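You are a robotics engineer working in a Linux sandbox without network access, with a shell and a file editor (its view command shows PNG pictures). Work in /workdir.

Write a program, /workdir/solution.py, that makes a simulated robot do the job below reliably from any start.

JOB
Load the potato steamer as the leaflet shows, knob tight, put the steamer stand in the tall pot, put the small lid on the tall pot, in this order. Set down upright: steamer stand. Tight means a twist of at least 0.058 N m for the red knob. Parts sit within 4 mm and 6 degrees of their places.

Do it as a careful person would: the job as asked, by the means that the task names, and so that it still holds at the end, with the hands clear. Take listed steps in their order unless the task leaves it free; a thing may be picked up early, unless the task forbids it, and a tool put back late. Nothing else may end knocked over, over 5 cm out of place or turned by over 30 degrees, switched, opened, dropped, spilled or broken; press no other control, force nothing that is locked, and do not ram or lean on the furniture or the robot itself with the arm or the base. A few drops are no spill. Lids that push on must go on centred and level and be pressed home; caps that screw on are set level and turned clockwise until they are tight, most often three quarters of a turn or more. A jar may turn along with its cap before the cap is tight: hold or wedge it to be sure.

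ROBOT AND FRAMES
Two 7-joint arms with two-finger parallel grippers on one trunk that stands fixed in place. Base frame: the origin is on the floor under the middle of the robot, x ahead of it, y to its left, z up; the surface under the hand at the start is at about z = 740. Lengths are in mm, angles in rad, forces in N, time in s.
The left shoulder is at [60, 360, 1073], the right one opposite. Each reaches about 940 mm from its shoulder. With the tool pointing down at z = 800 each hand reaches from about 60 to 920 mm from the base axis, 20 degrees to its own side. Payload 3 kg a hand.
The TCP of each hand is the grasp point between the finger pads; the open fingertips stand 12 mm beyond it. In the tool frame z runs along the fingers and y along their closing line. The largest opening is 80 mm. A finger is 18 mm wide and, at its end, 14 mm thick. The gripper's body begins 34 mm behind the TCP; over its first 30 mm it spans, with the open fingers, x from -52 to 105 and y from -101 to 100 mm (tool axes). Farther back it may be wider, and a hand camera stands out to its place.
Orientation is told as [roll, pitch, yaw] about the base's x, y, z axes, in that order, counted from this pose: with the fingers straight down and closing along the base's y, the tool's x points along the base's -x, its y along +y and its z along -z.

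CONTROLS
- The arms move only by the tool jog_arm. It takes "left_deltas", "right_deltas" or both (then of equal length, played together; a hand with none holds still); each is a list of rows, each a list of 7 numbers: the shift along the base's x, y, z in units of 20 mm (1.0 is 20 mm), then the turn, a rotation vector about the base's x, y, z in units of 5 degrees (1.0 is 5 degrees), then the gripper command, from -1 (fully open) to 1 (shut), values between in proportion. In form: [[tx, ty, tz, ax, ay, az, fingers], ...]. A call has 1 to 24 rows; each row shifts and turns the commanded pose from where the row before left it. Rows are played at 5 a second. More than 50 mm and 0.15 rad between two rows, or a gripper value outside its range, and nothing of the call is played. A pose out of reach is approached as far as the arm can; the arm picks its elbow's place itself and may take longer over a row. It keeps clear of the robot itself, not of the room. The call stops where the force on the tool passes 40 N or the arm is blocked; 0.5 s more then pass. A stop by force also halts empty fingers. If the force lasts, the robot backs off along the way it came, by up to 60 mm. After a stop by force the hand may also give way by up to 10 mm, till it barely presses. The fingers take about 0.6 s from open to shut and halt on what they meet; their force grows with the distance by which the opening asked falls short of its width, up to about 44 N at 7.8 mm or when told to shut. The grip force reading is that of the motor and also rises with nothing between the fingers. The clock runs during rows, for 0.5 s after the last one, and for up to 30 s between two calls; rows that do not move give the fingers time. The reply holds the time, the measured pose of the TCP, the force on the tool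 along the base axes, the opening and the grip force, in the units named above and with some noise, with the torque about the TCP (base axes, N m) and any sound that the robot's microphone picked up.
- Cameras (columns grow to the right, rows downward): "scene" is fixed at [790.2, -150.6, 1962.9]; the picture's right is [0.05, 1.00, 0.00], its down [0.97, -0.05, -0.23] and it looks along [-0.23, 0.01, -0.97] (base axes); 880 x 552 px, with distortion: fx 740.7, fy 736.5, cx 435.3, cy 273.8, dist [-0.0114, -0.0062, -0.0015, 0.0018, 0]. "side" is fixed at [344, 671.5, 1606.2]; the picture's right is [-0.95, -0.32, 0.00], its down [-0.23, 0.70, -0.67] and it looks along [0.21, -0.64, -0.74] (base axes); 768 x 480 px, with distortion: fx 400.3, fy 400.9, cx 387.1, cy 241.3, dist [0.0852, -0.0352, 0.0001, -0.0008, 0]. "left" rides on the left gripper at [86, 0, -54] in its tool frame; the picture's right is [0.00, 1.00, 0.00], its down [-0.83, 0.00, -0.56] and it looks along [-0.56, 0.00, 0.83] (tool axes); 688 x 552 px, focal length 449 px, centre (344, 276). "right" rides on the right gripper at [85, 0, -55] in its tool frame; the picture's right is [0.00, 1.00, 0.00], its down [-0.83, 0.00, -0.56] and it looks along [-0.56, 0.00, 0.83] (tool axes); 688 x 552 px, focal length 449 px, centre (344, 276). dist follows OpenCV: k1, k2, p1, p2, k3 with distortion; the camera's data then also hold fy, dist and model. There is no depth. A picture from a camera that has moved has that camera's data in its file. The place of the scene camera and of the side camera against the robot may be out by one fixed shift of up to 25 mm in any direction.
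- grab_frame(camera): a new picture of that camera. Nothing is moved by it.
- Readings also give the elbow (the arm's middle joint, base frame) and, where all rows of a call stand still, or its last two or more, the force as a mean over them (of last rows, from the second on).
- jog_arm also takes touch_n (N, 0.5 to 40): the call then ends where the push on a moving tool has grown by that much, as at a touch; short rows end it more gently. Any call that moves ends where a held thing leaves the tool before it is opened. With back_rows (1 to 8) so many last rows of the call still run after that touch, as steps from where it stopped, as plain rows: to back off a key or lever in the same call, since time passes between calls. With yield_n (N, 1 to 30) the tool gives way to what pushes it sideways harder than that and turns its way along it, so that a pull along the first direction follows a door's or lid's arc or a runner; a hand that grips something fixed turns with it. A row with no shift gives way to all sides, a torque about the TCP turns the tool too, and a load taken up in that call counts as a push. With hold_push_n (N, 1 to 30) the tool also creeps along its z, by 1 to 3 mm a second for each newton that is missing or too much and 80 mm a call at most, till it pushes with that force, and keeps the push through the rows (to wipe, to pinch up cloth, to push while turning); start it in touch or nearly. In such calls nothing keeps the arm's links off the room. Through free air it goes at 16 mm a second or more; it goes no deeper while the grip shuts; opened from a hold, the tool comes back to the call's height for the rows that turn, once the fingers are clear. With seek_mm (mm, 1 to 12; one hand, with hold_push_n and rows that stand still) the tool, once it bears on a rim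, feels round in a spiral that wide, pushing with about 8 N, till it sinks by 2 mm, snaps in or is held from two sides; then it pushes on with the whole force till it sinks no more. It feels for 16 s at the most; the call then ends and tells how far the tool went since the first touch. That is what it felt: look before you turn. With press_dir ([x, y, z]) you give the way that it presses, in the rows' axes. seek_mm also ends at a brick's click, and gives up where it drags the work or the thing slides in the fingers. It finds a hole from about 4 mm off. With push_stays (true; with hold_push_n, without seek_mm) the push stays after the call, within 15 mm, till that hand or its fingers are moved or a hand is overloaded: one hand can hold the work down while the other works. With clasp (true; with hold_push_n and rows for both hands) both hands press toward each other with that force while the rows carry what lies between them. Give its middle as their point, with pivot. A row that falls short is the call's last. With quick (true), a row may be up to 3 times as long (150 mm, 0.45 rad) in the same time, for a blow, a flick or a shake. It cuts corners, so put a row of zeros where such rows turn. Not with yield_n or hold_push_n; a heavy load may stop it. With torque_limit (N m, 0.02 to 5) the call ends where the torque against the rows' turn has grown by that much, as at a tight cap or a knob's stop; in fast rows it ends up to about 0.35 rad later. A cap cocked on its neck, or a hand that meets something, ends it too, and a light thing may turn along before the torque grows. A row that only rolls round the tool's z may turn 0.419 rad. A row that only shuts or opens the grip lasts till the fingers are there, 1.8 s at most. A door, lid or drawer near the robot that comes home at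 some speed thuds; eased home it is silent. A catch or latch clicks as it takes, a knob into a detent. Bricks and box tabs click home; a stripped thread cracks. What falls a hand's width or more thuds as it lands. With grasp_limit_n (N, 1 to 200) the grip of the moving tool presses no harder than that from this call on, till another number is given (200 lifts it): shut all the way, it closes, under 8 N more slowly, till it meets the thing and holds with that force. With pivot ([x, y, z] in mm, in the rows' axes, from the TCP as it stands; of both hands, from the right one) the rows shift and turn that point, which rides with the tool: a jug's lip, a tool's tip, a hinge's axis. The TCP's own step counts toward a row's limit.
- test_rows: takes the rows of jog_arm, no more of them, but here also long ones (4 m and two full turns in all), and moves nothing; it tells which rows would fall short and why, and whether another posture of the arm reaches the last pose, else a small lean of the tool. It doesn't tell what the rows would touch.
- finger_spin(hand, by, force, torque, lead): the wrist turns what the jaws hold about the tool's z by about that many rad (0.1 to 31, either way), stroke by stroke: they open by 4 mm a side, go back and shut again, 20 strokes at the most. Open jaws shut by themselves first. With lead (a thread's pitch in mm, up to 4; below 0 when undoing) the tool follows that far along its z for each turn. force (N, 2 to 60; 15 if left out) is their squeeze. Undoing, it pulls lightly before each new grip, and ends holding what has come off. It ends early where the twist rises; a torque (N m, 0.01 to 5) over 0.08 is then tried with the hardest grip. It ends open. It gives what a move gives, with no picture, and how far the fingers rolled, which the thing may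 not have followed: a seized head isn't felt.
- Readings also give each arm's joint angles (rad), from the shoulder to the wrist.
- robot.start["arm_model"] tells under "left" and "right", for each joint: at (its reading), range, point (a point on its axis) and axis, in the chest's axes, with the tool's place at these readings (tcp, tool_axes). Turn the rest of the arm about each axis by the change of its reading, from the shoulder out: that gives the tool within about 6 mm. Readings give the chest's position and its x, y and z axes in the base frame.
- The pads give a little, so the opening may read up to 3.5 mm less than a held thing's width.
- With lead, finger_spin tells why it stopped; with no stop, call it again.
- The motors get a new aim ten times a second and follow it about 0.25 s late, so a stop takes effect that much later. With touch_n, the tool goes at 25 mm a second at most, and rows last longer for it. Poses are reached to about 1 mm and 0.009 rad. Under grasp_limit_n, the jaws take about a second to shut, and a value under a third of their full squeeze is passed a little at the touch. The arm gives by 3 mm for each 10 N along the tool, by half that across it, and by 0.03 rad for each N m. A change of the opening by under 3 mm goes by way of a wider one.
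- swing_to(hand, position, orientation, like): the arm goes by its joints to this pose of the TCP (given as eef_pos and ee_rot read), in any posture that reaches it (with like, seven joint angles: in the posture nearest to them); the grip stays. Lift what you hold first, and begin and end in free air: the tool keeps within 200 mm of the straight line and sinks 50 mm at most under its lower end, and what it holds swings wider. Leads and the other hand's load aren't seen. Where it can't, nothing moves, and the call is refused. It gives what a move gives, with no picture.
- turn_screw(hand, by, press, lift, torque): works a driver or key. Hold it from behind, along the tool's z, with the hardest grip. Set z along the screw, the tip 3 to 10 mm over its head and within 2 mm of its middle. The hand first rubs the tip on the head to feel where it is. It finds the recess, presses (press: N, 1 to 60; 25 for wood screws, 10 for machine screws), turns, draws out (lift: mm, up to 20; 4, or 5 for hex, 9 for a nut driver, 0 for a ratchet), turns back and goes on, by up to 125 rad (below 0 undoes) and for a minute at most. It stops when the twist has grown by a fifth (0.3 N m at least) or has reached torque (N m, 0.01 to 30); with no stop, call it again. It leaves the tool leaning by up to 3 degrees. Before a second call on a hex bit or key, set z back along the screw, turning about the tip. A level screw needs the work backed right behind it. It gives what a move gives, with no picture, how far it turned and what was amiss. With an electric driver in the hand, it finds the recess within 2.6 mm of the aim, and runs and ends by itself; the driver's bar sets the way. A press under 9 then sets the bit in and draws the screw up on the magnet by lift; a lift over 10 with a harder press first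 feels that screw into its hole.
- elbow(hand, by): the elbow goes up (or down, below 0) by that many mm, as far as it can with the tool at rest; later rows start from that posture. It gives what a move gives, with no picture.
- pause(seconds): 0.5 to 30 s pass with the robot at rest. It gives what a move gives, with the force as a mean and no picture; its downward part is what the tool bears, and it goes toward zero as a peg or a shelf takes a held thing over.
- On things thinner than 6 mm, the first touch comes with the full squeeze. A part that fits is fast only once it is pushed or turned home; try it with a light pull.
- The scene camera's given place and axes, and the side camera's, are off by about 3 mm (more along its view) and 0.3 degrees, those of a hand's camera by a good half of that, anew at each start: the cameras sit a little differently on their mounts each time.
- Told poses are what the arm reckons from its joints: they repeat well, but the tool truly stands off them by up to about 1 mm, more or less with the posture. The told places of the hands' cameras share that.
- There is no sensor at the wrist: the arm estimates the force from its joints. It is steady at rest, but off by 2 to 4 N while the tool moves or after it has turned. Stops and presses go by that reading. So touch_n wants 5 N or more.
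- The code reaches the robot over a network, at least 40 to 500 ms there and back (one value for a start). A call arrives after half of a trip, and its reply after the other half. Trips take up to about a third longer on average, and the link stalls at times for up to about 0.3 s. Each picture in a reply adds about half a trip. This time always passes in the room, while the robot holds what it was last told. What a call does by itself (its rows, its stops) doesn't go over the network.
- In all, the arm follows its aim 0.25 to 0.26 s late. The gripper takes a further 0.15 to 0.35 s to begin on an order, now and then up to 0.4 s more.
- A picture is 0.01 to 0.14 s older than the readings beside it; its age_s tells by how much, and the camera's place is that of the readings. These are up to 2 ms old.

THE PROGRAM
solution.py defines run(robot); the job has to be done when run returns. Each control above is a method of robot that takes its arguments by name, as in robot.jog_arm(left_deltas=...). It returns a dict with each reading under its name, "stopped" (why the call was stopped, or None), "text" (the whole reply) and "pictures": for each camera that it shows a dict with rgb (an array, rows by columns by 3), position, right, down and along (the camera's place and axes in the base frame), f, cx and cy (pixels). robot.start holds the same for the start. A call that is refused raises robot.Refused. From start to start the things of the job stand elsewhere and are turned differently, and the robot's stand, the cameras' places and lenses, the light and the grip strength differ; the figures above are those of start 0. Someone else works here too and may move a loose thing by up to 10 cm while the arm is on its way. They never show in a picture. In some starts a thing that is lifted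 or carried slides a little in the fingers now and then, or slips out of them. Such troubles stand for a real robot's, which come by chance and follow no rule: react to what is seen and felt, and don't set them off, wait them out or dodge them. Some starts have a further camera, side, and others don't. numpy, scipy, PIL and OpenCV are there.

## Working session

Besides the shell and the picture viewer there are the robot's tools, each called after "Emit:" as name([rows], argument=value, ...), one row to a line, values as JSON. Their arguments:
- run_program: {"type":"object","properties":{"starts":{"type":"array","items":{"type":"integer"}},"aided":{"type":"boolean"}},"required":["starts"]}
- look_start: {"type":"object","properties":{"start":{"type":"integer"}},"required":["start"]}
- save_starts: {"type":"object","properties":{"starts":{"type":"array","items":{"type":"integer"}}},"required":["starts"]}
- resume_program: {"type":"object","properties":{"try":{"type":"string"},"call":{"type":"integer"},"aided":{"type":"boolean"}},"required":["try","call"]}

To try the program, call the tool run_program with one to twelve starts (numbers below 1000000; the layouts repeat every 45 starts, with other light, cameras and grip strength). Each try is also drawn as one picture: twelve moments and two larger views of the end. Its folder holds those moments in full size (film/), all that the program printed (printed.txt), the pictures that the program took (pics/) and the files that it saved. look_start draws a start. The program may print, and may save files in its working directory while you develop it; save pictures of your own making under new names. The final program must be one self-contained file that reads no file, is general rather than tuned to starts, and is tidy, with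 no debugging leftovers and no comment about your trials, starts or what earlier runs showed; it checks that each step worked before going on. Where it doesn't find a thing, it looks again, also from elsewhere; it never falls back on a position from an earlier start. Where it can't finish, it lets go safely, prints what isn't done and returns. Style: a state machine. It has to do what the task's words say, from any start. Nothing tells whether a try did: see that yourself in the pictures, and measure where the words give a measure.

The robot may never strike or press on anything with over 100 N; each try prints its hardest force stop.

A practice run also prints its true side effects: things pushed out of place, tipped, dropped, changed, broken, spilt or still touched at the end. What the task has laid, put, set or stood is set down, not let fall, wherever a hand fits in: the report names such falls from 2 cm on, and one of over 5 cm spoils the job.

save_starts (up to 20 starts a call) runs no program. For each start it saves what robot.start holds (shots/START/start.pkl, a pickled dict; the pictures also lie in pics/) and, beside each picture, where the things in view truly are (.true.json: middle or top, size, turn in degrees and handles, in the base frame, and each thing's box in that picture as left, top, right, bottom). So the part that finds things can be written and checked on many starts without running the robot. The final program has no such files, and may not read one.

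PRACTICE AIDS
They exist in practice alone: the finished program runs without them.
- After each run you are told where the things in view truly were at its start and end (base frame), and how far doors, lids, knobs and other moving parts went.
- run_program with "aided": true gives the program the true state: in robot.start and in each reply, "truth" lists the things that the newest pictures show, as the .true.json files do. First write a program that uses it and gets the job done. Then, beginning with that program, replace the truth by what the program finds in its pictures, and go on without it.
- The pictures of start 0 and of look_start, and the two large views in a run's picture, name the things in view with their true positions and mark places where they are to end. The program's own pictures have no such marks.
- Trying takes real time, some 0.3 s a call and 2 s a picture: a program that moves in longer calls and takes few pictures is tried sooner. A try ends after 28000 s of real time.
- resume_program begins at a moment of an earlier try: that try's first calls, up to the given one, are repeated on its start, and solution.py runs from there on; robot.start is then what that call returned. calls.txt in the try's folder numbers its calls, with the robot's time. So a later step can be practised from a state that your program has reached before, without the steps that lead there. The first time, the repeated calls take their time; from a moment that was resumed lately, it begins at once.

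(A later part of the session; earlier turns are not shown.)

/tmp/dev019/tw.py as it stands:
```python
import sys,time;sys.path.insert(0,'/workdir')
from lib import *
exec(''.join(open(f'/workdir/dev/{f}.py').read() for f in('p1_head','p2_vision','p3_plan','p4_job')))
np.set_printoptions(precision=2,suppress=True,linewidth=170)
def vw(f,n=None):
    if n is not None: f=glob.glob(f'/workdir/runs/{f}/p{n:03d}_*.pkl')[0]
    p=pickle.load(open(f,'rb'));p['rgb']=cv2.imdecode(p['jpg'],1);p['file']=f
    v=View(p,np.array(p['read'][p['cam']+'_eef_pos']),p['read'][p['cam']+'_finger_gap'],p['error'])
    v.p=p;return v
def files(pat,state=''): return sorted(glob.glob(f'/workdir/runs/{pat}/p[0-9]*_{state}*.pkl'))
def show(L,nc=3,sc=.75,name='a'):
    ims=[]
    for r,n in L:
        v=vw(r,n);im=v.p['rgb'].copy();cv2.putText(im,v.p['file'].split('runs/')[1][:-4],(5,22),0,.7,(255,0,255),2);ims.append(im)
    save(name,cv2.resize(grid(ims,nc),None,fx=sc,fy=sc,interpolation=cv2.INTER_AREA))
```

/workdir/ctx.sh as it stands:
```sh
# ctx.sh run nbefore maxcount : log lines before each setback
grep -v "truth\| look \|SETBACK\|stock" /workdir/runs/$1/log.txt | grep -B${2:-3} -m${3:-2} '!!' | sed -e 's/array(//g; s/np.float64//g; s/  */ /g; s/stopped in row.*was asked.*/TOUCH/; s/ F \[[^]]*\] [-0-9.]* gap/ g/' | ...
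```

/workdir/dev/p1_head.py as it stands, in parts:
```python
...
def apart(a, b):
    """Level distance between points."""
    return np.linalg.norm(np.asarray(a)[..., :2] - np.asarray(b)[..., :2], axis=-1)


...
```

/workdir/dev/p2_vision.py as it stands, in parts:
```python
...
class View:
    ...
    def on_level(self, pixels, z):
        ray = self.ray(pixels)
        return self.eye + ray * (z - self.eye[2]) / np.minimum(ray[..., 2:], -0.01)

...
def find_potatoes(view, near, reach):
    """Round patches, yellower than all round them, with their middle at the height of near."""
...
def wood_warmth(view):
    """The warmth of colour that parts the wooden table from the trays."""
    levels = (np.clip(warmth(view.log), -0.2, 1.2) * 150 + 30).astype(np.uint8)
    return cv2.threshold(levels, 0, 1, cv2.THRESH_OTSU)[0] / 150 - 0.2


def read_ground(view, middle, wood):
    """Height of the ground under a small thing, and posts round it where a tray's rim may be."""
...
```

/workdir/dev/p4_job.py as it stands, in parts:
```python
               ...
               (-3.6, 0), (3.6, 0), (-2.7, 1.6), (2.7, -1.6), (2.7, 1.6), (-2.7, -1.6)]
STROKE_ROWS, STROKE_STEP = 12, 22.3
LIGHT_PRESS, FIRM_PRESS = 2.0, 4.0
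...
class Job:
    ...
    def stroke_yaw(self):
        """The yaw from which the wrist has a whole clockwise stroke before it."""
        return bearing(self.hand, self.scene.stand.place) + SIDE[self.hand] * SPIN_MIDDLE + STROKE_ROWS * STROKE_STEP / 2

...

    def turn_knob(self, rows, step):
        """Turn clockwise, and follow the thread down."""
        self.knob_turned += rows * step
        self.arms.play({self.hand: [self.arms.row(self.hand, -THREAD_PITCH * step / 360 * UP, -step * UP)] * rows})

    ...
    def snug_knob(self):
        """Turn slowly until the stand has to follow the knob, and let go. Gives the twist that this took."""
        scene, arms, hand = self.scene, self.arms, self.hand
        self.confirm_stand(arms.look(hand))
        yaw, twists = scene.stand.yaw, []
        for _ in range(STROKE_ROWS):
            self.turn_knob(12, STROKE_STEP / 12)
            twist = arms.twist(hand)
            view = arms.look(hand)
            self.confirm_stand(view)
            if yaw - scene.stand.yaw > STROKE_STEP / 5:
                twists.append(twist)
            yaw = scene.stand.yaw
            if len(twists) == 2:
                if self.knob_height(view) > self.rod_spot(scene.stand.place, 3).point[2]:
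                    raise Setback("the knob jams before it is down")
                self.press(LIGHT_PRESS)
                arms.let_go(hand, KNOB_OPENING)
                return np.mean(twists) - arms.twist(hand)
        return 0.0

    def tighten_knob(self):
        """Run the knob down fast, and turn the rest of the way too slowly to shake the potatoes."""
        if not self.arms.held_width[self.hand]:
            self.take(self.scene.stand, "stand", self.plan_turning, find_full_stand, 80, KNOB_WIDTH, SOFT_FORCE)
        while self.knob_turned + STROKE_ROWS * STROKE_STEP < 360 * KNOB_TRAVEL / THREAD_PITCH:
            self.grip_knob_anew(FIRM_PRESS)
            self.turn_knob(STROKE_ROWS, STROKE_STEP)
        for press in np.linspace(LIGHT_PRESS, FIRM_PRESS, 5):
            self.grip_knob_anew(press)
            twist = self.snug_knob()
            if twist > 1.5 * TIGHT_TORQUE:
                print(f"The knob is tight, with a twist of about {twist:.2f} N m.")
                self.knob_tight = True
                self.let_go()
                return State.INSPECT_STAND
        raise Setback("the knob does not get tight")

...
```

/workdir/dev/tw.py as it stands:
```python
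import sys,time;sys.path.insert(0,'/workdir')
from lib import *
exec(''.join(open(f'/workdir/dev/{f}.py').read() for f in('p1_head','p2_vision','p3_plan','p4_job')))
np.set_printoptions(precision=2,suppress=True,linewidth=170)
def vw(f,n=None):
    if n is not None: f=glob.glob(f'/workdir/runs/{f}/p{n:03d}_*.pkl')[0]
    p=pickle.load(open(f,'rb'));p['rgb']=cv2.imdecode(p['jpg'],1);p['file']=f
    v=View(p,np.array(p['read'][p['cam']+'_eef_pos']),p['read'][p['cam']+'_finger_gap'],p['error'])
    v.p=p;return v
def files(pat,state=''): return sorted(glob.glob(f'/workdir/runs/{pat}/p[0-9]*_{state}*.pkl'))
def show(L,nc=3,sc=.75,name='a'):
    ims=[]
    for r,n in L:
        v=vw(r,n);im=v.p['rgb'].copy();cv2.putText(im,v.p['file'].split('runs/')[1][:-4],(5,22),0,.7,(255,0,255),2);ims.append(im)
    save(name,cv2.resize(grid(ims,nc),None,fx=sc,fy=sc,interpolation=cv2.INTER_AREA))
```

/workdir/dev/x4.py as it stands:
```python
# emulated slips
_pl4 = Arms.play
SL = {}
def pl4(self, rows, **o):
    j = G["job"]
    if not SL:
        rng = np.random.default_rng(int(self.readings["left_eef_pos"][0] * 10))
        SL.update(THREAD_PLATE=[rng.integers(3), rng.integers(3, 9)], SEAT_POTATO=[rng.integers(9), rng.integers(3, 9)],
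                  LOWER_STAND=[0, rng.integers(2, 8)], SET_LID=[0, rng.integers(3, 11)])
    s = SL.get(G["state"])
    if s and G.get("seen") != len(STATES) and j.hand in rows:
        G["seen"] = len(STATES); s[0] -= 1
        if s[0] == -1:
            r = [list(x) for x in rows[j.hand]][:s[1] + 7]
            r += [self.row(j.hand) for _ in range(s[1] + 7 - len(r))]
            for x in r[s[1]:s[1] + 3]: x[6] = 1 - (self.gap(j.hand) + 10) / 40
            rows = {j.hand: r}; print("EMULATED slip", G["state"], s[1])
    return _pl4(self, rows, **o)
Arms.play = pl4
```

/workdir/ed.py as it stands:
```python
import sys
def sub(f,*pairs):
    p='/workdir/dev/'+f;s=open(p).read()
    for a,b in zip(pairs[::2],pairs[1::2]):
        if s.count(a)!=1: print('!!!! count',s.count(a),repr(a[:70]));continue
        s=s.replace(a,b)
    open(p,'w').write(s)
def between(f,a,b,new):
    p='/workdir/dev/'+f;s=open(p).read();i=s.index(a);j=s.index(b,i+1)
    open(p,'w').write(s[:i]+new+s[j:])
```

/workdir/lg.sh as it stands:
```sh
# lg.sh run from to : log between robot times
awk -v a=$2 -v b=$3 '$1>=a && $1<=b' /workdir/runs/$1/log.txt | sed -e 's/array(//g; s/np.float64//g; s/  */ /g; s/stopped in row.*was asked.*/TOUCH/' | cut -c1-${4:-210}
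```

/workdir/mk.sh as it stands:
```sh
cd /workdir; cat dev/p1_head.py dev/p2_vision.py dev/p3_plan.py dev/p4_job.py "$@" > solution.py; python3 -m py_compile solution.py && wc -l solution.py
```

```bash
cd /workdir && python3 - <<'E'
from ed import *
sub('p4_job.py','STROKE_ROWS, STROKE_STEP = 12, 22.3','STROKE, SNUG_STEP = 268.0, 22.3',
'+ STROKE_ROWS * STROKE_STEP / 2','+ STROKE / 2',
'''    def turn_knob(self, rows, step):
        """Turn clockwise, and follow the thread down."""
        self.knob_turned += rows * step
''','''    def turn_knob(self, angle, rows):
        """Turn clockwise, and follow the thread down."""
        self.knob_turned += angle
        step = angle / rows
''','''        for _ in range(STROKE_ROWS):
            self.turn_knob(12, STROKE_STEP / 12)''','''        for _ in range(int(STROKE / SNUG_STEP)):
            self.turn_knob(SNUG_STEP, 12)''','> STROKE_STEP / 5','> SNUG_STEP / 5',
'self.knob_turned + STROKE_ROWS * STROKE_STEP <','self.knob_turned + STROKE <','self.turn_knob(STROKE_ROWS, STROKE_STEP)','self.turn_knob(STROKE, 24)',
'Run the knob down fast, and turn the rest of the way too slowly to shake the potatoes.','Run the knob down in whole strokes, and turn the rest of the way too slowly to shake the potatoes.')
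E
grep -n STROKE dev/p4_job.py | wc -l; sh mk.sh dev/p9_debug.py dev/x4.py; rm -rf runs/00[0-9]_*/pics runs/01[0-9]_*/pics
```

```text
5
1772 solution.py
```

Emit:
run_program(starts=[1137,947,1353,1402,1454,1512,1545], aided=true)

```text
start 1137: the program ran to its end; ended at 1271 s after 705 calls; force stops 0; side effects: none; picture: runs/032_start1137/film.png
truly, at the start (base frame, mm): steamer stand middle [553.0, 61.0, 819.0], turned -90.0 degrees; steaming plate middle [456.0, 445.0, 765.0], turned -93.0 degrees; scrubbed potato middle [376.0, -236.0, 754.0], turned -44.0 degrees; scrubbed potato middle [438.0, 22.0, 754.0], turned -47.0 degrees; scrubbed potato middle [436.0, -175.0, 758.0], turned -89.0 degrees; steaming plate middle [457.0, 255.0, 765.0], turned 101.0 degrees; scrubbed potato middle [353.0, -45.0, 754.0], turned -85.0 degrees; scrubbed potato middle [458.0, -68.0, 758.0], turned -3.0 degrees; scrubbed potato middle [439.0, -235.0, 754.0], turned 55.0 degrees; steaming plate middle [615.0, 437.0, 765.0], turned -93.0 degrees; scrubbed potato middle [654.0, 28.0, 754.0], turned 173.0 degrees; scrubbed potato middle [404.0, -122.0, 758.0], turned -167.0 degrees; scrubbed potato middle [512.0, -177.0, 758.0], turned 106.0 degrees; red knob middle [432.0, 82.0, 753.0], turned -63.0 degrees; tall pot middle [586.0, -425.0, 824.0], turned -164.0 degrees; small lid middle [687.0, -142.0, 771.0], turned -91.0 degrees
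truly, at the end (base frame, mm): steamer stand middle [585.0, -424.0, 823.0], turned -128.0 degrees; steaming plate middle [585.0, -425.0, 869.0], turned 171.0 degrees; scrubbed potato middle [579.0, -469.0, 823.0], turned -139.0 degrees; scrubbed potato middle [555.0, -397.0, 823.0], turned -79.0 degrees; scrubbed potato middle [555.0, -397.0, 781.0], turned -82.0 degrees; steaming plate middle [585.0, -424.0, 785.0], turned 51.0 degrees; scrubbed potato middle [623.0, -409.0, 865.0], turned -60.0 degrees; scrubbed potato middle [625.0, -410.0, 781.0], turned -27.0 degrees; scrubbed potato middle [625.0, -413.0, 822.0], turned -33.0 degrees; steaming plate middle [585.0, -425.0, 827.0], turned 170.0 degrees; scrubbed potato middle [577.0, -467.0, 780.0], turned 112.0 degrees; scrubbed potato middle [555.0, -400.0, 865.0], turned 176.0 degrees; scrubbed potato middle [581.0, -465.0, 864.0], turned -15.0 degrees; red knob middle [585.0, -424.0, 903.0], turned 16.0 degrees; tall pot middle [586.0, -425.0, 824.0], turned -163.0 degrees; small lid middle [587.0, -424.0, 932.0], turned -91.0 degrees
EMULATED slip THREAD_PLATE 7
Could not put the plate on the rod: the thing slipped out of the fingers.
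Could not put the plate on the rod: the thing slipped out of the fingers.
EMULATED slip SEAT_POTATO 3
Could not put the potato in a cup: the thing slipped out of the fingers.
The knob is tight, with a twist of about 0.22 N m.
EMULATED slip LOWER_STAND 2
Could not put the stand in the pot: the thing slipped out of the fingers.
EMULATED slip SET_LID 4
Could not put the lid on the pot: the thing slipped out of the fingers.
The steamer is loaded and in the pot, and the lid is on.

start 947: the program ran to its end; ended at 1134 s after 641 calls; force stops 0; side effects: none; picture: runs/032_start947/film.png
truly, at the start (base frame, mm): steamer stand middle [448.0, 65.0, 819.0], turned -100.0 degrees; steaming plate middle [360.0, 415.0, 765.0], turned -90.0 degrees; scrubbed potato middle [369.0, -59.0, 758.0], turned 145.0 degrees; scrubbed potato middle [308.0, -125.0, 758.0], turned 137.0 degrees; scrubbed potato middle [423.0, -116.0, 758.0], turned 80.0 degrees; steaming plate middle [324.0, 254.0, 765.0], turned -90.0 degrees; scrubbed potato middle [257.0, -32.0, 754.0], turned 97.0 degrees; scrubbed potato middle [260.0, -189.0, 754.0], turned -101.0 degrees; scrubbed potato middle [360.0, -177.0, 758.0], turned -35.0 degrees; steaming plate middle [520.0, 415.0, 765.0], turned -90.0 degrees; scrubbed potato middle [587.0, 6.0, 754.0], turned -2.0 degrees; scrubbed potato middle [583.0, 65.0, 754.0], turned 24.0 degrees; scrubbed potato middle [330.0, 67.0, 754.0], turned -166.0 degrees; red knob middle [254.0, 381.0, 753.0], turned 54.0 degrees; tall pot middle [434.0, -429.0, 824.0], turned -146.0 degrees; small lid middle [650.0, -148.0, 771.0], turned -3.0 degrees
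truly, at the end (base frame, mm): steamer stand middle [433.0, -428.0, 823.0], turned -121.0 degrees; steaming plate middle [433.0, -428.0, 869.0], turned -169.0 degrees; scrubbed potato middle [439.0, -471.0, 822.0], turned 112.0 degrees; scrubbed potato middle [394.0, -415.0, 823.0], turned -169.0 degrees; scrubbed potato middle [393.0, -413.0, 864.0], turned 75.0 degrees; steaming plate middle [433.0, -428.0, 785.0], turned -170.0 degrees; scrubbed potato middle [465.0, -400.0, 864.0], turned 113.0 degrees; scrubbed potato middle [441.0, -469.0, 780.0], turned -147.0 degrees; scrubbed potato middle [442.0, -471.0, 864.0], turned -110.0 degrees; steaming plate middle [433.0, -428.0, 827.0], turned -170.0 degrees; scrubbed potato middle [467.0, -401.0, 822.0], turned -49.0 degrees; scrubbed potato middle [464.0, -402.0, 780.0], turned -8.0 degrees; scrubbed potato middle [392.0, -415.0, 781.0], turned -160.0 degrees; red knob middle [433.0, -428.0, 903.0], turned -150.0 degrees; tall pot middle [434.0, -429.0, 824.0], turned -146.0 degrees; small lid middle [434.0, -428.0, 932.0], turned -4.0 degrees
EMULATED slip SEAT_POTATO 4
Could not put the potato in a cup: the thing slipped out of the fingers.
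EMULATED slip THREAD_PLATE 8
Could not put the plate on the rod: the thing slipped out of the fingers.
The knob is tight, with a twist of about 0.17 N m.
EMULATED slip LOWER_STAND 2
Could not put the stand in the pot: the thing slipped out of the fingers.
EMULATED slip SET_LID 6
Could not put the lid on the pot: the thing slipped out of the fingers.
The steamer is loaded and in the pot, and the lid is on.

start 1353: the program ran to its end; ended at 1074 s after 562 calls; force stops 0; side effects: steam potato3 on the floor; picture: runs/032_start1353/film.png
truly, at the start (base frame, mm): steamer stand middle [701.0, -54.0, 819.0], turned -86.0 degrees; steaming plate middle [589.0, 306.0, 765.0], turned -88.0 degrees; scrubbed potato middle [596.0, -206.0, 758.0], turned -115.0 degrees; scrubbed potato middle [507.0, -216.0, 754.0], turned 47.0 degrees; scrubbed potato middle [568.0, -30.0, 754.0], turned 41.0 degrees; steaming plate middle [597.0, 136.0, 765.0], turned -88.0 degrees; scrubbed potato middle [508.0, -25.0, 754.0], turned -172.0 degrees; scrubbed potato middle [552.0, -285.0, 758.0], turned -154.0 degrees; scrubbed potato middle [593.0, -101.0, 754.0], turned -91.0 degrees; steaming plate middle [758.0, 322.0, 765.0], turned -176.0 degrees; scrubbed potato middle [545.0, -413.0, 754.0], turned -60.0 degrees; scrubbed potato middle [826.0, -69.0, 754.0], turned 162.0 degrees; scrubbed potato middle [614.0, -336.0, 754.0], turned -58.0 degrees; red knob middle [799.0, 161.0, 757.0], turned -147.0 degrees; tall pot middle [721.0, -516.0, 824.0], turned -179.0 degrees; small lid middle [820.0, -240.0, 771.0], turned -90.0 degrees
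truly, at the end (base frame, mm): steamer stand middle [701.0, -54.0, 819.0], turned -86.0 degrees; steaming plate middle [701.0, -53.0, 823.0], turned -27.0 degrees; scrubbed potato middle [724.0, -89.0, 818.0], turned -140.0 degrees; scrubbed potato middle [657.0, -55.0, 861.0], turned 46.0 degrees; scrubbed potato middle [722.0, -91.0, 777.0], turned 21.0 degrees; steaming plate middle [701.0, -53.0, 781.0], turned -29.0 degrees; scrubbed potato middle [808.0, 96.0, 14.0], turned -13.0 degrees; scrubbed potato middle [723.0, -88.0, 860.0], turned -180.0 degrees; scrubbed potato middle [721.0, -14.0, 777.0], turned -41.0 degrees; steaming plate middle [702.0, -53.0, 865.0], turned -28.0 degrees; scrubbed potato middle [658.0, -56.0, 819.0], turned 0.0 degrees; scrubbed potato middle [658.0, -54.0, 777.0], turned 103.0 degrees; scrubbed potato middle [719.0, -14.0, 819.0], turned -29.0 degrees; red knob middle [799.0, 161.0, 757.0], turned -147.0 degrees; tall pot middle [721.0, -516.0, 824.0], turned -179.0 degrees; small lid middle [820.0, -240.0, 771.0], turned -90.0 degrees
Could not take a potato: the fingers met something beside the potato.
EMULATED slip THREAD_PLATE 8
Could not put the plate on the rod: the thing slipped out of the fingers.
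EMULATED slip SEAT_POTATO 7
Could not put the potato in a cup: the thing slipped out of the fingers.
Could not take a potato: the potato is not where it was expected.
Could not take a potato: the potato is not where it was expected.
Could not take a potato: the potato is not where it was expected.
Could not take a potato: the potato is not where it was expected.
Could not take a potato: the potato is not where it was expected.
Could not take a potato: the potato is not where it was expected.
Not done: 1 potato(es) not loaded, knob not tight, stand not in the pot, lid not on the pot.

start 1402: the program ran to its end; ended at 1663 s after 813 calls; force stops 0; side effects: none; picture: runs/032_start1402/film.png
truly, at the start (base frame, mm): steamer stand middle [736.0, 26.0, 819.0], turned -79.0 degrees; steaming plate middle [610.0, 365.0, 765.0], turned -90.0 degrees; scrubbed potato middle [522.0, -46.0, 754.0], turned -81.0 degrees; scrubbed potato middle [509.0, -203.0, 754.0], turned 148.0 degrees; scrubbed potato middle [507.0, -306.0, 754.0], turned 91.0 degrees; steaming plate middle [610.0, 195.0, 765.0], turned -90.0 degrees; scrubbed potato middle [576.0, 52.0, 754.0], turned -38.0 degrees; scrubbed potato middle [514.0, 42.0, 754.0], turned 12.0 degrees; scrubbed potato middle [569.0, -236.0, 758.0], turned 101.0 degrees; steaming plate middle [770.0, 365.0, 765.0], turned -90.0 degrees; scrubbed potato middle [783.0, -342.0, 754.0], turned -176.0 degrees; scrubbed potato middle [835.0, 7.0, 754.0], turned 93.0 degrees; scrubbed potato middle [627.0, -34.0, 754.0], turned -103.0 degrees; red knob middle [744.0, 152.0, 757.0], turned -17.0 degrees; tall pot middle [641.0, -457.0, 824.0], turned -2.0 degrees; small lid middle [820.0, -190.0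, 771.0], turned -90.0 degrees
truly, at the end (base frame, mm): steamer stand middle [642.0, -459.0, 823.0], turned -79.0 degrees; steaming plate middle [642.0, -459.0, 869.0], turned -24.0 degrees; scrubbed potato middle [664.0, -494.0, 823.0], turned -153.0 degrees; scrubbed potato middle [658.0, -419.0, 864.0], turned 119.0 degrees; steaming plate middle [643.0, -459.0, 785.0], turned -23.0 degrees; scrubbed potato middle [659.0, -419.0, 781.0], turned 23.0 degrees; scrubbed potato middle [671.0, -493.0, 865.0], turned 93.0 degrees; steaming plate middle [642.0, -459.0, 827.0], turned -144.0 degrees; scrubbed potato middle [600.0, -464.0, 822.0], turned -105.0 degrees; scrubbed potato middle [599.0, -463.0, 780.0], turned 31.0 degrees; scrubbed potato middle [658.0, -422.0, 822.0], turned -58.0 degrees; red knob middle [642.0, -459.0, 903.0], turned 39.0 degrees; tall pot middle [641.0, -457.0, 824.0], turned -2.0 degrees; small lid middle [640.0, -456.0, 932.0], turned -39.0 degrees
Could not take a potato: the potato is not where it was expected.
Could not take a potato: the fingers met something beside the potato.
EMULATED slip SEAT_POTATO 8
Could not put the potato in a cup: the thing slipped out of the fingers.
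EMULATED slip THREAD_PLATE 4
Could not put the plate on the rod: the thing slipped out of the fingers.
The knob is tight, with a twist of about 0.47 N m.
EMULATED slip LOWER_STAND 2
Could not put the stand in the pot: the thing slipped out of the fingers.
EMULATED slip SET_LID 6
Could not put the lid on the pot: the thing slipped out of the fingers.
The steamer is loaded and in the pot, and the lid is on.

start 1454: the program ran to its end; ended at 1468 s after 792 calls; force stops 0; side effects: none; picture: runs/032_start1454/film.png
truly, at the start (base frame, mm): steamer stand middle [565.0, 87.0, 819.0], turned -91.0 degrees; steaming plate middle [476.0, 452.0, 765.0], turned -94.0 degrees; scrubbed potato middle [367.0, 118.0, 754.0], turned 58.0 degrees; scrubbed potato middle [338.0, -145.0, 754.0], turned -124.0 degrees; scrubbed potato middle [373.0, -288.0, 754.0], turned -137.0 degrees; steaming plate middle [503.0, 259.0, 765.0], turned -17.0 degrees; scrubbed potato middle [363.0, -14.0, 754.0], turned 154.0 degrees; scrubbed potato middle [460.0, -125.0, 758.0], turned -82.0 degrees; scrubbed potato middle [425.0, -187.0, 758.0], turned 115.0 degrees; steaming plate middle [635.0, 441.0, 765.0], turned -94.0 degrees; scrubbed potato middle [456.0, 74.0, 754.0], turned 173.0 degrees; scrubbed potato middle [512.0, -125.0, 758.0], turned 59.0 degrees; scrubbed potato middle [517.0, -65.0, 758.0], turned 17.0 degrees; red knob middle [683.0, 4.0, 753.0], turned -169.0 degrees; tall pot middle [558.0, -404.0, 824.0], turned -87.0 degrees; small lid middle [670.0, -140.0, 771.0], turned -90.0 degrees
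truly, at the end (base frame, mm): steamer stand middle [564.0, 89.0, 819.0], turned -125.0 degrees; steaming plate middle [564.0, 89.0, 865.0], turned 178.0 degrees; scrubbed potato middle [562.0, 45.0, 818.0], turned 61.0 degrees; scrubbed potato middle [605.0, 109.0, 819.0], turned -101.0 degrees; scrubbed potato middle [530.0, 113.0, 777.0], turned -70.0 degrees; steaming plate middle [564.0, 89.0, 781.0], turned -63.0 degrees; scrubbed potato middle [601.0, 109.0, 861.0], turned -167.0 degrees; scrubbed potato middle [556.0, 113.0, 871.0], turned -52.0 degrees; scrubbed potato middle [531.0, 113.0, 819.0], turned 117.0 degrees; steaming plate middle [564.0, 89.0, 823.0], turned 178.0 degrees; scrubbed potato middle [559.0, 44.0, 777.0], turned 107.0 degrees; scrubbed potato middle [563.0, 46.0, 861.0], turned -122.0 degrees; scrubbed potato middle [600.0, 107.0, 777.0], turned -35.0 degrees; red knob middle [564.0, 89.0, 899.0], turned 171.0 degrees; tall pot middle [558.0, -404.0, 824.0], turned -87.0 degrees; small lid middle [670.0, -140.0, 771.0], turned -90.0 degrees
EMULATED slip THREAD_PLATE 6
Could not put the plate on the rod: the thing slipped out of the fingers.
EMULATED slip SEAT_POTATO 8
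Could not put the potato in a cup: the thing slipped out of the fingers.
The knob is tight, with a twist of about 0.26 N m.
EMULATED slip LOWER_STAND 3
Could not put the stand in the pot: the thing slipped out of the fingers.
Could not check what is on the stand: a potato is not in its cup.
Could not take a potato: the potato is not where it was expected.
Could not take a potato: the potato is not where it was expected.
Could not take a potato: the potato is not where it was expected.
Could not take a potato: the potato is not where it was expected.
Could not take a potato: the potato is not where it was expected.
Not done: 1 potato(es) not loaded, stand not in the pot, lid not on the pot.

start 1512: the program ran to its end; ended at 1351 s after 633 calls; force stops 0; side effects: none; picture: runs/032_start1512/film.png
truly, at the start (base frame, mm): steamer stand middle [760.0, 66.0, 819.0], turned -130.0 degrees; steaming plate middle [611.0, 429.0, 765.0], turned -92.0 degrees; scrubbed potato middle [691.0, -224.0, 754.0], turned 11.0 degrees; scrubbed potato middle [545.0, -173.0, 758.0], turned 124.0 degrees; scrubbed potato middle [604.0, 82.0, 754.0], turned 122.0 degrees; steaming plate middle [607.0, 259.0, 765.0], turned -92.0 degrees; scrubbed potato middle [569.0, 23.0, 754.0], turned 10.0 degrees; scrubbed potato middle [581.0, -318.0, 754.0], turned 53.0 degrees; scrubbed potato middle [583.0, -237.0, 754.0], turned -101.0 degrees; steaming plate middle [771.0, 425.0, 765.0], turned -92.0 degrees; scrubbed potato middle [507.0, 34.0, 754.0], turned 30.0 degrees; scrubbed potato middle [658.0, -68.0, 758.0], turned -48.0 degrees; scrubbed potato middle [505.0, -238.0, 754.0], turned -145.0 degrees; red knob middle [533.0, 115.0, 753.0],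 turned -173.0 degrees; tall pot middle [760.0, -413.0, 824.0], turned -169.0 degrees; small lid middle [820.0, -140.0, 771.0], turned -90.0 degrees
truly, at the end (base frame, mm): steamer stand middle [760.0, 66.0, 819.0], turned -130.0 degrees; steaming plate middle [760.0, 66.0, 865.0], turned -34.0 degrees; scrubbed potato middle [780.0, 29.0, 818.0], turned 161.0 degrees; scrubbed potato middle [715.0, 67.0, 819.0], turned 124.0 degrees; scrubbed potato middle [718.0, 68.0, 777.0], turned 82.0 degrees; steaming plate middle [761.0, 66.0, 781.0], turned -34.0 degrees; scrubbed potato middle [780.0, 102.0, 818.0], turned 46.0 degrees; scrubbed potato middle [781.0, 28.0, 777.0], turned -127.0 degrees; scrubbed potato middle [1035.0, -584.0, 754.0], turned 88.0 degrees; steaming plate middle [760.0, 66.0, 823.0], turned -151.0 degrees; scrubbed potato middle [716.0, 70.0, 861.0], turned -92.0 degrees; scrubbed potato middle [786.0, 100.0, 777.0], turned 2.0 degrees; scrubbed potato middle [778.0, 28.0, 860.0], turned 109.0 degrees; red knob middle [533.0, 115.0, 753.0], turned -173.0 degrees; tall pot middle [760.0, -413.0, 824.0], turned -169.0 degrees; small lid middle [820.0, -140.0, 771.0], turned -90.0 degrees
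EMULATED slip THREAD_PLATE 6
Could not put the plate on the rod: the thing slipped out of the fingers.
EMULATED slip SEAT_POTATO 7
Could not put the potato in a cup: the thing slipped out of the fingers.
Could not take a potato: the potato is not where it was expected.
Could not take a potato: the potato is not where it was expected.
Could not take a potato: the potato is not where it was expected.
Could not take a potato: the potato is not where it was expected.
Could not take a potato: the potato is not where it was expected.
Could not take a potato: the potato is not where it was expected.
Not done: 1 potato(es) not loaded, knob not tight, stand not in the pot, lid not on the pot.

start 1545: the program ran to its end; ended at 1333 s after 650 calls; force stops 0; side effects: none; picture: runs/032_start1545/film.png
truly, at the start (base frame, mm): steamer stand middle [646.0, 47.0, 819.0], turned -97.0 degrees; steaming plate middle [553.0, 420.0, 765.0], turned -87.0 degrees; scrubbed potato middle [497.0, -99.0, 758.0], turned -31.0 degrees; scrubbed potato middle [558.0, -187.0, 758.0], turned -120.0 degrees; scrubbed potato middle [497.0, -190.0, 758.0], turned -116.0 degrees; steaming plate middle [642.0, 229.0, 765.0], turned -2.0 degrees; scrubbed potato middle [507.0, 15.0, 754.0], turned 35.0 degrees; scrubbed potato middle [560.0, -125.0, 758.0], turned -82.0 degrees; scrubbed potato middle [775.0, 79.0, 754.0], turned -31.0 degrees; steaming plate middle [712.0, 428.0, 765.0], turned -87.0 degrees; scrubbed potato middle [460.0, 92.0, 754.0], turned 68.0 degrees; scrubbed potato middle [612.0, -125.0, 758.0], turned 59.0 degrees; scrubbed potato middle [612.0, -177.0, 758.0], turned 106.0 degrees; red knob middle [542.0, 108.0, 753.0], turned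 -153.0 degrees; tall pot middle [647.0, -399.0, 824.0], turned 59.0 degrees; small lid middle [770.0, -140.0, 771.0], turned -90.0 degrees
truly, at the end (base frame, mm): steamer stand middle [646.0, -399.0, 823.0], turned -127.0 degrees; steaming plate middle [646.0, -399.0, 827.0], turned -178.0 degrees; scrubbed potato middle [649.0, -442.0, 822.0], turned -107.0 degrees; scrubbed potato middle [682.0, -378.0, 823.0], turned -145.0 degrees; scrubbed potato middle [652.0, -441.0, 865.0], turned -82.0 degrees; steaming plate middle [646.0, -399.0, 785.0], turned -59.0 degrees; scrubbed potato middle [607.0, -381.0, 865.0], turned 28.0 degrees; scrubbed potato middle [684.0, -373.0, 781.0], turned -58.0 degrees; scrubbed potato middle [650.0, -442.0, 781.0], turned -44.0 degrees; steaming plate middle [646.0, -399.0, 869.0], turned -177.0 degrees; scrubbed potato middle [680.0, -375.0, 864.0], turned 52.0 degrees; scrubbed potato middle [611.0, -379.0, 781.0], turned -34.0 degrees; scrubbed potato middle [606.0, -378.0, 823.0], turned 164.0 degrees; red knob middle [646.0, -399.0, 903.0], turned -50.0 degrees; tall pot middle [647.0, -399.0, 824.0], turned 59.0 degrees; small lid middle [647.0, -398.0, 932.0], turned -90.0 degrees
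EMULATED slip SEAT_POTATO 3
Could not put the potato in a cup: the thing slipped out of the fingers.
EMULATED slip THREAD_PLATE 4
Could not put the plate on the rod: the thing slipped out of the fingers.
The knob is tight, with a twist of about 0.19 N m.
EMULATED slip LOWER_STAND 7
Could not put the stand in the pot: the thing slipped out of the fingers.
EMULATED slip SET_LID 7
Could not put the lid on the pot: the thing slipped out of the fingers.
The steamer is loaded and in the pot, and the lid is on.
```

```bash
cd /workdir && sh ctx.sh 032_start1353 6 1 200; sh ctx.sh 032_start1402 7 2 200; for r in 1353 1402; do grep stock runs/032_start$r/log.txt | sed 's/array(//g; s/  */ /g; s/{.*//; s/\.\])/]/g' | cut -c1-420 | sed -n 4,5p; grep -B8 -m1 "met some" runs/032_start$r/log.txt | grep look; done; sh ctx.sh 032_start1137 6 2 200 | tail -7
```

```text
 152.4 pl4 r 8 [ 594.4 -102.7 954.7 -0.4 -15.2 160.1] g 49.6 0.0 [ 16 21 8 106 9 64 -141] 
 153.9 pl4 r 3 [ 594.8 -101.8 833. 0.2 -15. 159.9] g 49.6 0.0 [ 16 33 8 108 7 51 -142] 
 155.2 find_potatoes [ 592.4 -101.8 756. ] [([ 594.5, -101.8, 756. ]), 0.81, (0.0), (0.0), 'err', [ 1.5, -0.8]))]
 157.2 pl4 r 1 [ 594.8 -101.8 831.6 0.1 -14.9 159.9] g 49.6 0.1 [ 16 33 8 108 7 50 -142] 
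 158.4 pl4 r 2 [ 594.6 -102.2 782.8 0.1 -15. 159.9] g 49.6 0.0 [ 17 39 7 107 8 46 -143] 
 160.4 pl4 r 5 [ 595.2 -101.7 766. 0. -15.1 160.3] g 49.3 0.1 [ 17 41 8 106 7 45 -143] TOUCH
 160.4 !! the fingers met something beside the potato
 121.3 find_potatoes [832.4 6.2 756. ] [([831.6, 9.8, 756. ]), 0.69, (0.0), (0.0), 'err', [-3.4, 2.8]))]
 123.6 pl4 l 4 [829.9 9.9 955.5 -0.2 -21.8 -30.3] g 50.5 0.0 [21 54 6 60 -3 45 -6] 
 125.7 pl4 l 3 [830.5 10.2 830.9 0.1 -22.1 -30. ] g 50.5 0.0 [21 65 5 59 -3 34 -5] 
 126.9 find_potatoes [832.9 8.8 754. ] []
 130.1 pl4 l 6 [754.8 53.8 954.5 -0.1 -10. -29.9] g 50.5 0.0 [19 39 5 81 -3 50 -5] 
 131.2 pl4 l 1 [755.3 53.8 937. -0.1 -10.1 -29.9] g 50.5 0.0 [19 41 5 82 -3 48 -5] 
 132.4 find_potatoes [832.9 8.8 754. ] []
 132.4 !! the potato is not where it was expected
--
 234.9 pl4 l 1 [755.3 51.3 937.4 0.3 -10.1 -30.1] g 50.0 0.1 [18 41 8 81 -5 48 -3] 
 236.2 find_potatoes [833.2 6.1 754. ] [([834.1, 8. , 754. ]), 0.65, (0.0), (0.0), 'err', [-0.9, 1. ]))]
 242.1 pl4 l 22 [ 831.1 7.1 954.4 -0.5 24.9 -170.2] g 50.0 0.0 [ 18 58 18 54 -37 54 -127] 
 243.6 pl4 l 3 [ 831. 7.4 831.7 0.2 24.9 -169.8] g 50.0 0.1 [ 19 68 15 52 -39 44 -123] 
 244.8 find_potatoes [834. 8. 754.] [([834.3, 8.4, 754. ]), 0.85, (0.0), (0.0), 'err', [-0.7, 1.4]))]
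 246.8 pl4 l 2 [ 830.6 8. 783.4 0.3 25. -169.8] g 50.0 0.1 [ 20 75 14 47 -39 43 -123] 
 248.5 pl4 l 5 [ 833.9 6. 769.7 0.1 25.8 -170.3] g 50.0 0.0 [ 21 79 13 42 -39 43 -124] 
 248.5 !! the fingers met something beside the potato
 38.2 stock [] 4.1 853.3743229944796 0 [([701., -55], 4.88), ([ 720., -516], 0.91), ([ 821., -240], 3.1), ([798., 162], 3.63), ([595., 137], 2.8), ([587., 307], 2.75), ([756., 323], 1.34), ([ 596., -207], 5.51), ([ 506., -216], 5.12), ([ 592., -102], 5.07), ([568., -31], 4.88), ([506., -25], 4.16), ([ 552., -285], 3.56), ([ 545., -412], 3.34), ([823., -70], 3.27), ([ 614., -337], 2.59)] 
 194.8 stock [] 19.9 853.3743229944796 1 [([699., -54], 0.77), ([ 719., -515], 1.46), ([ 820., -240], 3.71), ([800., 160], 3.62), ([588., 306], 2.78), ([758., 323], 1.96), ([ 598., -219], 5.52), ([ 591., -101], 5.1), ([ 505., -217], 5.09), ([566., -30], 4.88), ([506., -26], 4.21), ([ 552., -300], 3.66), ([ 613., -336], 3.49), ([ 543., -411], 3.37)] 
 155.2 look 17 right
 37.0 stock [] 4.8 886.1162532031169 0 [([736., 28], 2.42), ([ 640., -457], 0.61), ([ 820., -190], 1.3), ([744., 153], 2.7), ([609., 197], 3.21), ([608., 366], 2.03), ([769., 367], 0.72), ([ 568., -236], 5.5), ([ 507., -204], 5.16), ([522., -46], 4.99), ([576., 51], 4.17), ([626., -34], 4.13), ([515., 42], 4.11), ([ 506., -306], 3.18), ([832., 6], 2.31), ([ 780., -341], 0.8)] 
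 167.4 stock [] 19.8 886.1162532031169 1 [([735., 29], 0.72), ([ 639., -456], 1.84), ([ 817., -190], 3.92), ([744., 154], 3.61), ([608., 366], 2.76), ([768., 366], 2.02), ([ 565., -236], 5.53), ([575., 53], 5.11), ([520., -46], 5.1), ([ 506., -204], 5.05), ([626., -32], 5.04), ([829., 6], 4.93), ([512., 42], 4.06), ([ 504., -305], 2.71), ([ 778., -342], 2.41)] 
 236.2 look 30 left
 244.8 look 31 left
 162.1 find_plates [563. 167.3 743. ] [([562. , 167.8, 741.5]), 0.72, (66.2), (3.2), 'err', [0. , 0.8]))]
 164.2 pl4 l 5 [561.2 165.3 800.8 -0.2 44.9 -0.4] g 49.8 0.0 [20 47 -4 89 14 88 10] 
 165.8 pl4 l 5 [561.4 165.2 779.8 -0.2 44.9 0. ] g 49.8 0.0 [20 49 -4 88 14 86 10] 
 167.2 pl4 l 2 [562. 166.5 781.1 0.2 44.8 0.5] g 16.3 41.2 [20 49 -4 88 14 87 10] 
 167.2 plan Plan(cost=(-0.38264957335376826), hand='left', take=[561.2, 165.8, 779.5, 0. , 45. , 0. ]), leave=[552.7, 60.1, 798.2, 0. , 45. , -6.2]), opening=50.0)
 167.2 == THREAD_PLATE (0, 9, False, False)
 169.4 !! the thing slipped out of the fingers
```

```bash
cd /workdir && grep "look" runs/032_start1402/log.txt | awk '$1>120&&$1<133'; python3 -c "
exec(open('dev/tw.py').read())
show([('032_start1353',17),('032_start1402',14),('032_start1402',15),('032_start1402',16),('032_start1402',30),('032_start1402',31)],3,.62)
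"; sh lg.sh 032_start1402 248 420 200 | grep "==\|find_pota\|plan\|!!" | head -20
```

```text
 121.3 look 15 left
 126.9 look 16 left
 132.4 look 17 left
 248.5 !! the fingers met something beside the potato
 248.5 == RECOVER (1, 9, False, False)
 258.8 == SURVEY (1, 9, False, False)
 280.4 == INSPECT_STAND (1, 9, False, False)
 304.8 == TAKE_POTATO (1, 9, False, False)
 318.0 find_potatoes [829. 6.5 756. ] []
 322.8 find_potatoes [829. 6.5 756. ] [([831.7, 6.1, 756. ]), 0.75, (0.0), (0.0), 'err', [-3.3, -0.9]))]
 335.2 find_potatoes [833.3 6.3 754. ] []
 339.8 find_potatoes [833.3 6.3 754. ] [([833.8, 8.1, 754. ]), 0.65, (0.0), (0.0), 'err', [-1.2, 1.1]))]
 355.7 find_potatoes [833.8 8.1 754. ] [([835.1, 7.6, 754. ]), 0.85, (0.0), (0.0), 'err', [0.1, 0.6]))]
 361.8 plan Plan(cost=(5.299074725332272), hand='right', take=[832. , 7.1, 760.8, 0. , 25. , 190. ]), leave=[690.6, 31.4, 789.2, 0. , 25. , 130. ]), opening=50.0)
 361.8 == SEAT_POTATO (1, 9, False, False)
 375.2 == INSPECT_STAND (1, 8, False, False)
 378.0 == TAKE_POTATO (1, 8, False, False)
 396.6 find_potatoes [575.4 53.1 756. ] [([578.1, 54.2, 756. ]), 0.73, (0.0), (0.0), 'err', [2.1, 2.2]))]
 402.4 plan Plan(cost=(0.22428547236242177), hand='left', take=[ 578.8, 54.5, 761. , 0. , -22. , -150. ]), leave=[ 757.8, 66.3, 789. , 0. , -22. , -100. ]), opening=50.0)
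 402.4 == SEAT_POTATO (1, 8, False, False)
 417.0 == INSPECT_STAND (1, 7, False, False)
```

View /workdir/v/a.png

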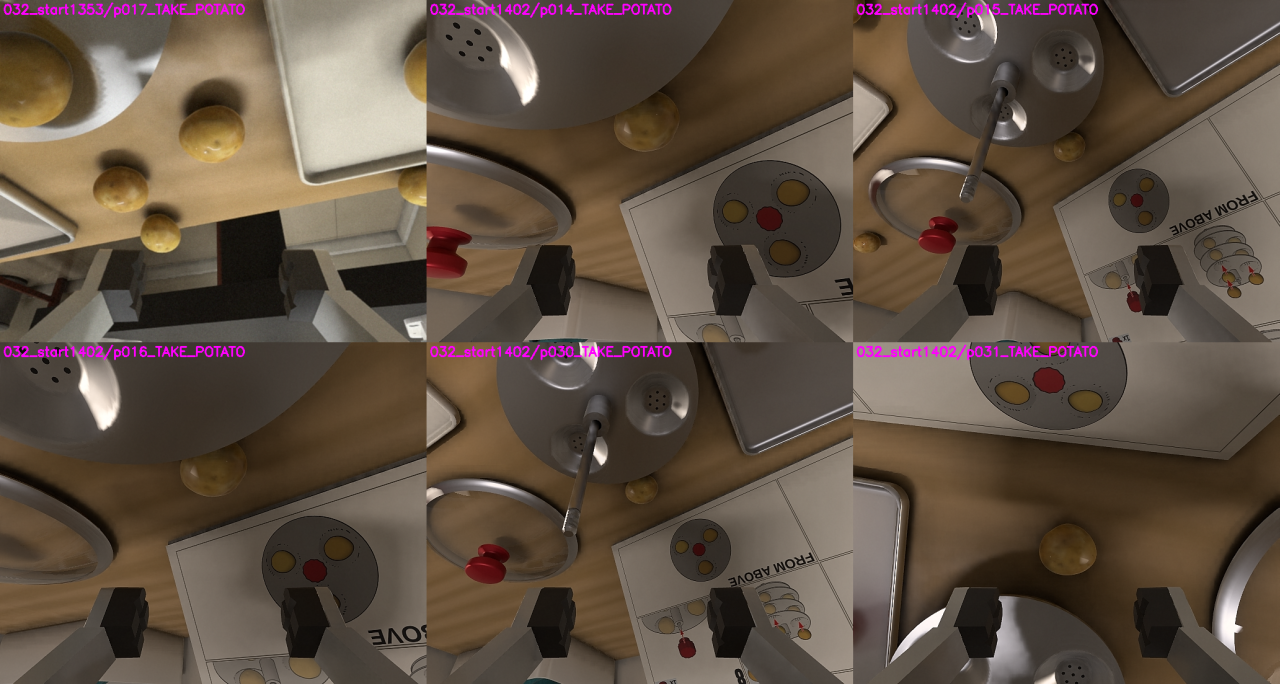

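```bash
cd /workdir && cat > dev/t35.py <<'E'
src=open('dev/tw.py').read().replace("for f in('p1_head','p2_vision','p3_plan','p4_job')))","for f in('p1_head','p2_vision','p3_plan','p4_job')).replace('potato.score > 0.62','potato.score > 0.2'))")
exec(src)
for n in (14,15,16,17,29,30,41,42,43,44):
    v=vw('032_start1402',n)
    print(n,v.p['file'][-16:],[(p.place[:2]-(835,7),round(float(p.score),2)) for p in find_potatoes(v,np.array([833,8,754.]),20)])
v=vw('032_start1353',17);print(v.p['wood'],wood_warmth(v))
p=find_potatoes(v,np.array([592,-102,756.]),20)[0]
g,r=read_ground(v,p.place,v.p['wood']);print(p.place,g,np.array(r)[:,:2].round().tolist())
# false close sightings when nothing is there
rng=np.random.default_rng(0);S=[]
F=files('032*','TAKE_POTATO')
for f in F[::2]:
    v=vw(f);T=[t['centre'] for t in v.p['truth'] if 'scrub' in t['name']]
    for k in range(6):
        near=v.on_level(rng.uniform((100,80),(588,380)),754)
        if T and min(apart(near,t) for t in T)>45 and apart(near,v.eye)<350: S.append(max([p.score for p in find_potatoes(v,near,20)]+[0]))
print(len(S),np.sort(S)[-15:])
E
python3 dev/t35.py
```

```text
14 _TAKE_POTATO.pkl [(array([0.11, 1.24]), 0.56)]
15 _TAKE_POTATO.pkl [(array([-2.13,  1.75]), 0.69)]
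16 _TAKE_POTATO.pkl []
17 _TAKE_POTATO.pkl [(array([-0.94,  0.89]), 0.61)]
29 _TAKE_POTATO.pkl [(array([ 1.76, -1.73]), 0.51)]
30 _TAKE_POTATO.pkl [(array([-0.88,  1.  ]), 0.65)]
41 _TAKE_POTATO.pkl [(array([ 3.1 , -1.23]), 0.58)]
42 _TAKE_POTATO.pkl [(array([-1.65, -0.7 ]), 0.74)]
43 _TAKE_POTATO.pkl [(array([ 1.11, -1.86]), 0.49)]
44 _TAKE_POTATO.pkl [(array([-1.18,  1.1 ]), 0.63)]
0.37999999999999995 0.38666666666666666
[ 594.56 -101.75  756.  ] 740.0 [[562.0, -141.0], [565.0, -141.0], [568.0, -141.0], [571.0, -141.0], [574.0, -141.0], [577.0, -141.0], [580.0, -141.0], [583.0, -141.0], [586.0, -141.0], [589.0, -141.0], [592.0, -138.0], [595.0, -138.0], [598.0, -138.0], [601.0, -135.0], [601.0, -132.0], [604.0, -129.0], [607.0, -126.0], [610.0, -126.0], [613.0, -126.0], [616.0, -123.0], [619.0, -120.0], [619.0, -93.0], [619.0, -63.0], [619.0, -60.0], [619.0, -57.0], [622.0, -135.0], [622.0, -117.0], [622.0, -114.0], [622.0, -99.0], [622.0, -96.0], [622.0, -90.0], [622.0, -87.0], [622.0, -72.0], [622.0, -69.0], [622.0, -66.0], [625.0, -138.0], [625.0, -132.0], [625.0, -111.0], [625.0, -108.0], [625.0, -105.0], [625.0, -102.0], [625.0, -84.0], [625.0, -78.0], [625.0, -75.0], [628.0, -141.0], [628.0, -132.0], [628.0, -114.0], [628.0, -81.0], [631.0, -138.0], [631.0, -129.0], [631.0, -117.0], [631.0, -111.0], [631.0, -108.0], [631.0, -105.0], [634.0, -126.0], [634.0, -123.0], [634.0, -120.0], [634.0, -102.0], [637.0, -99.0], [640.0, -96.0], [643.0, -99.0], [646.0, -102.0]]
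238 [0.28 0.29 0.3  0.31 0.31 0.31 0.31 0.31 0.31 0.32 0.33 0.33 0.33 0.33 0.34]
```

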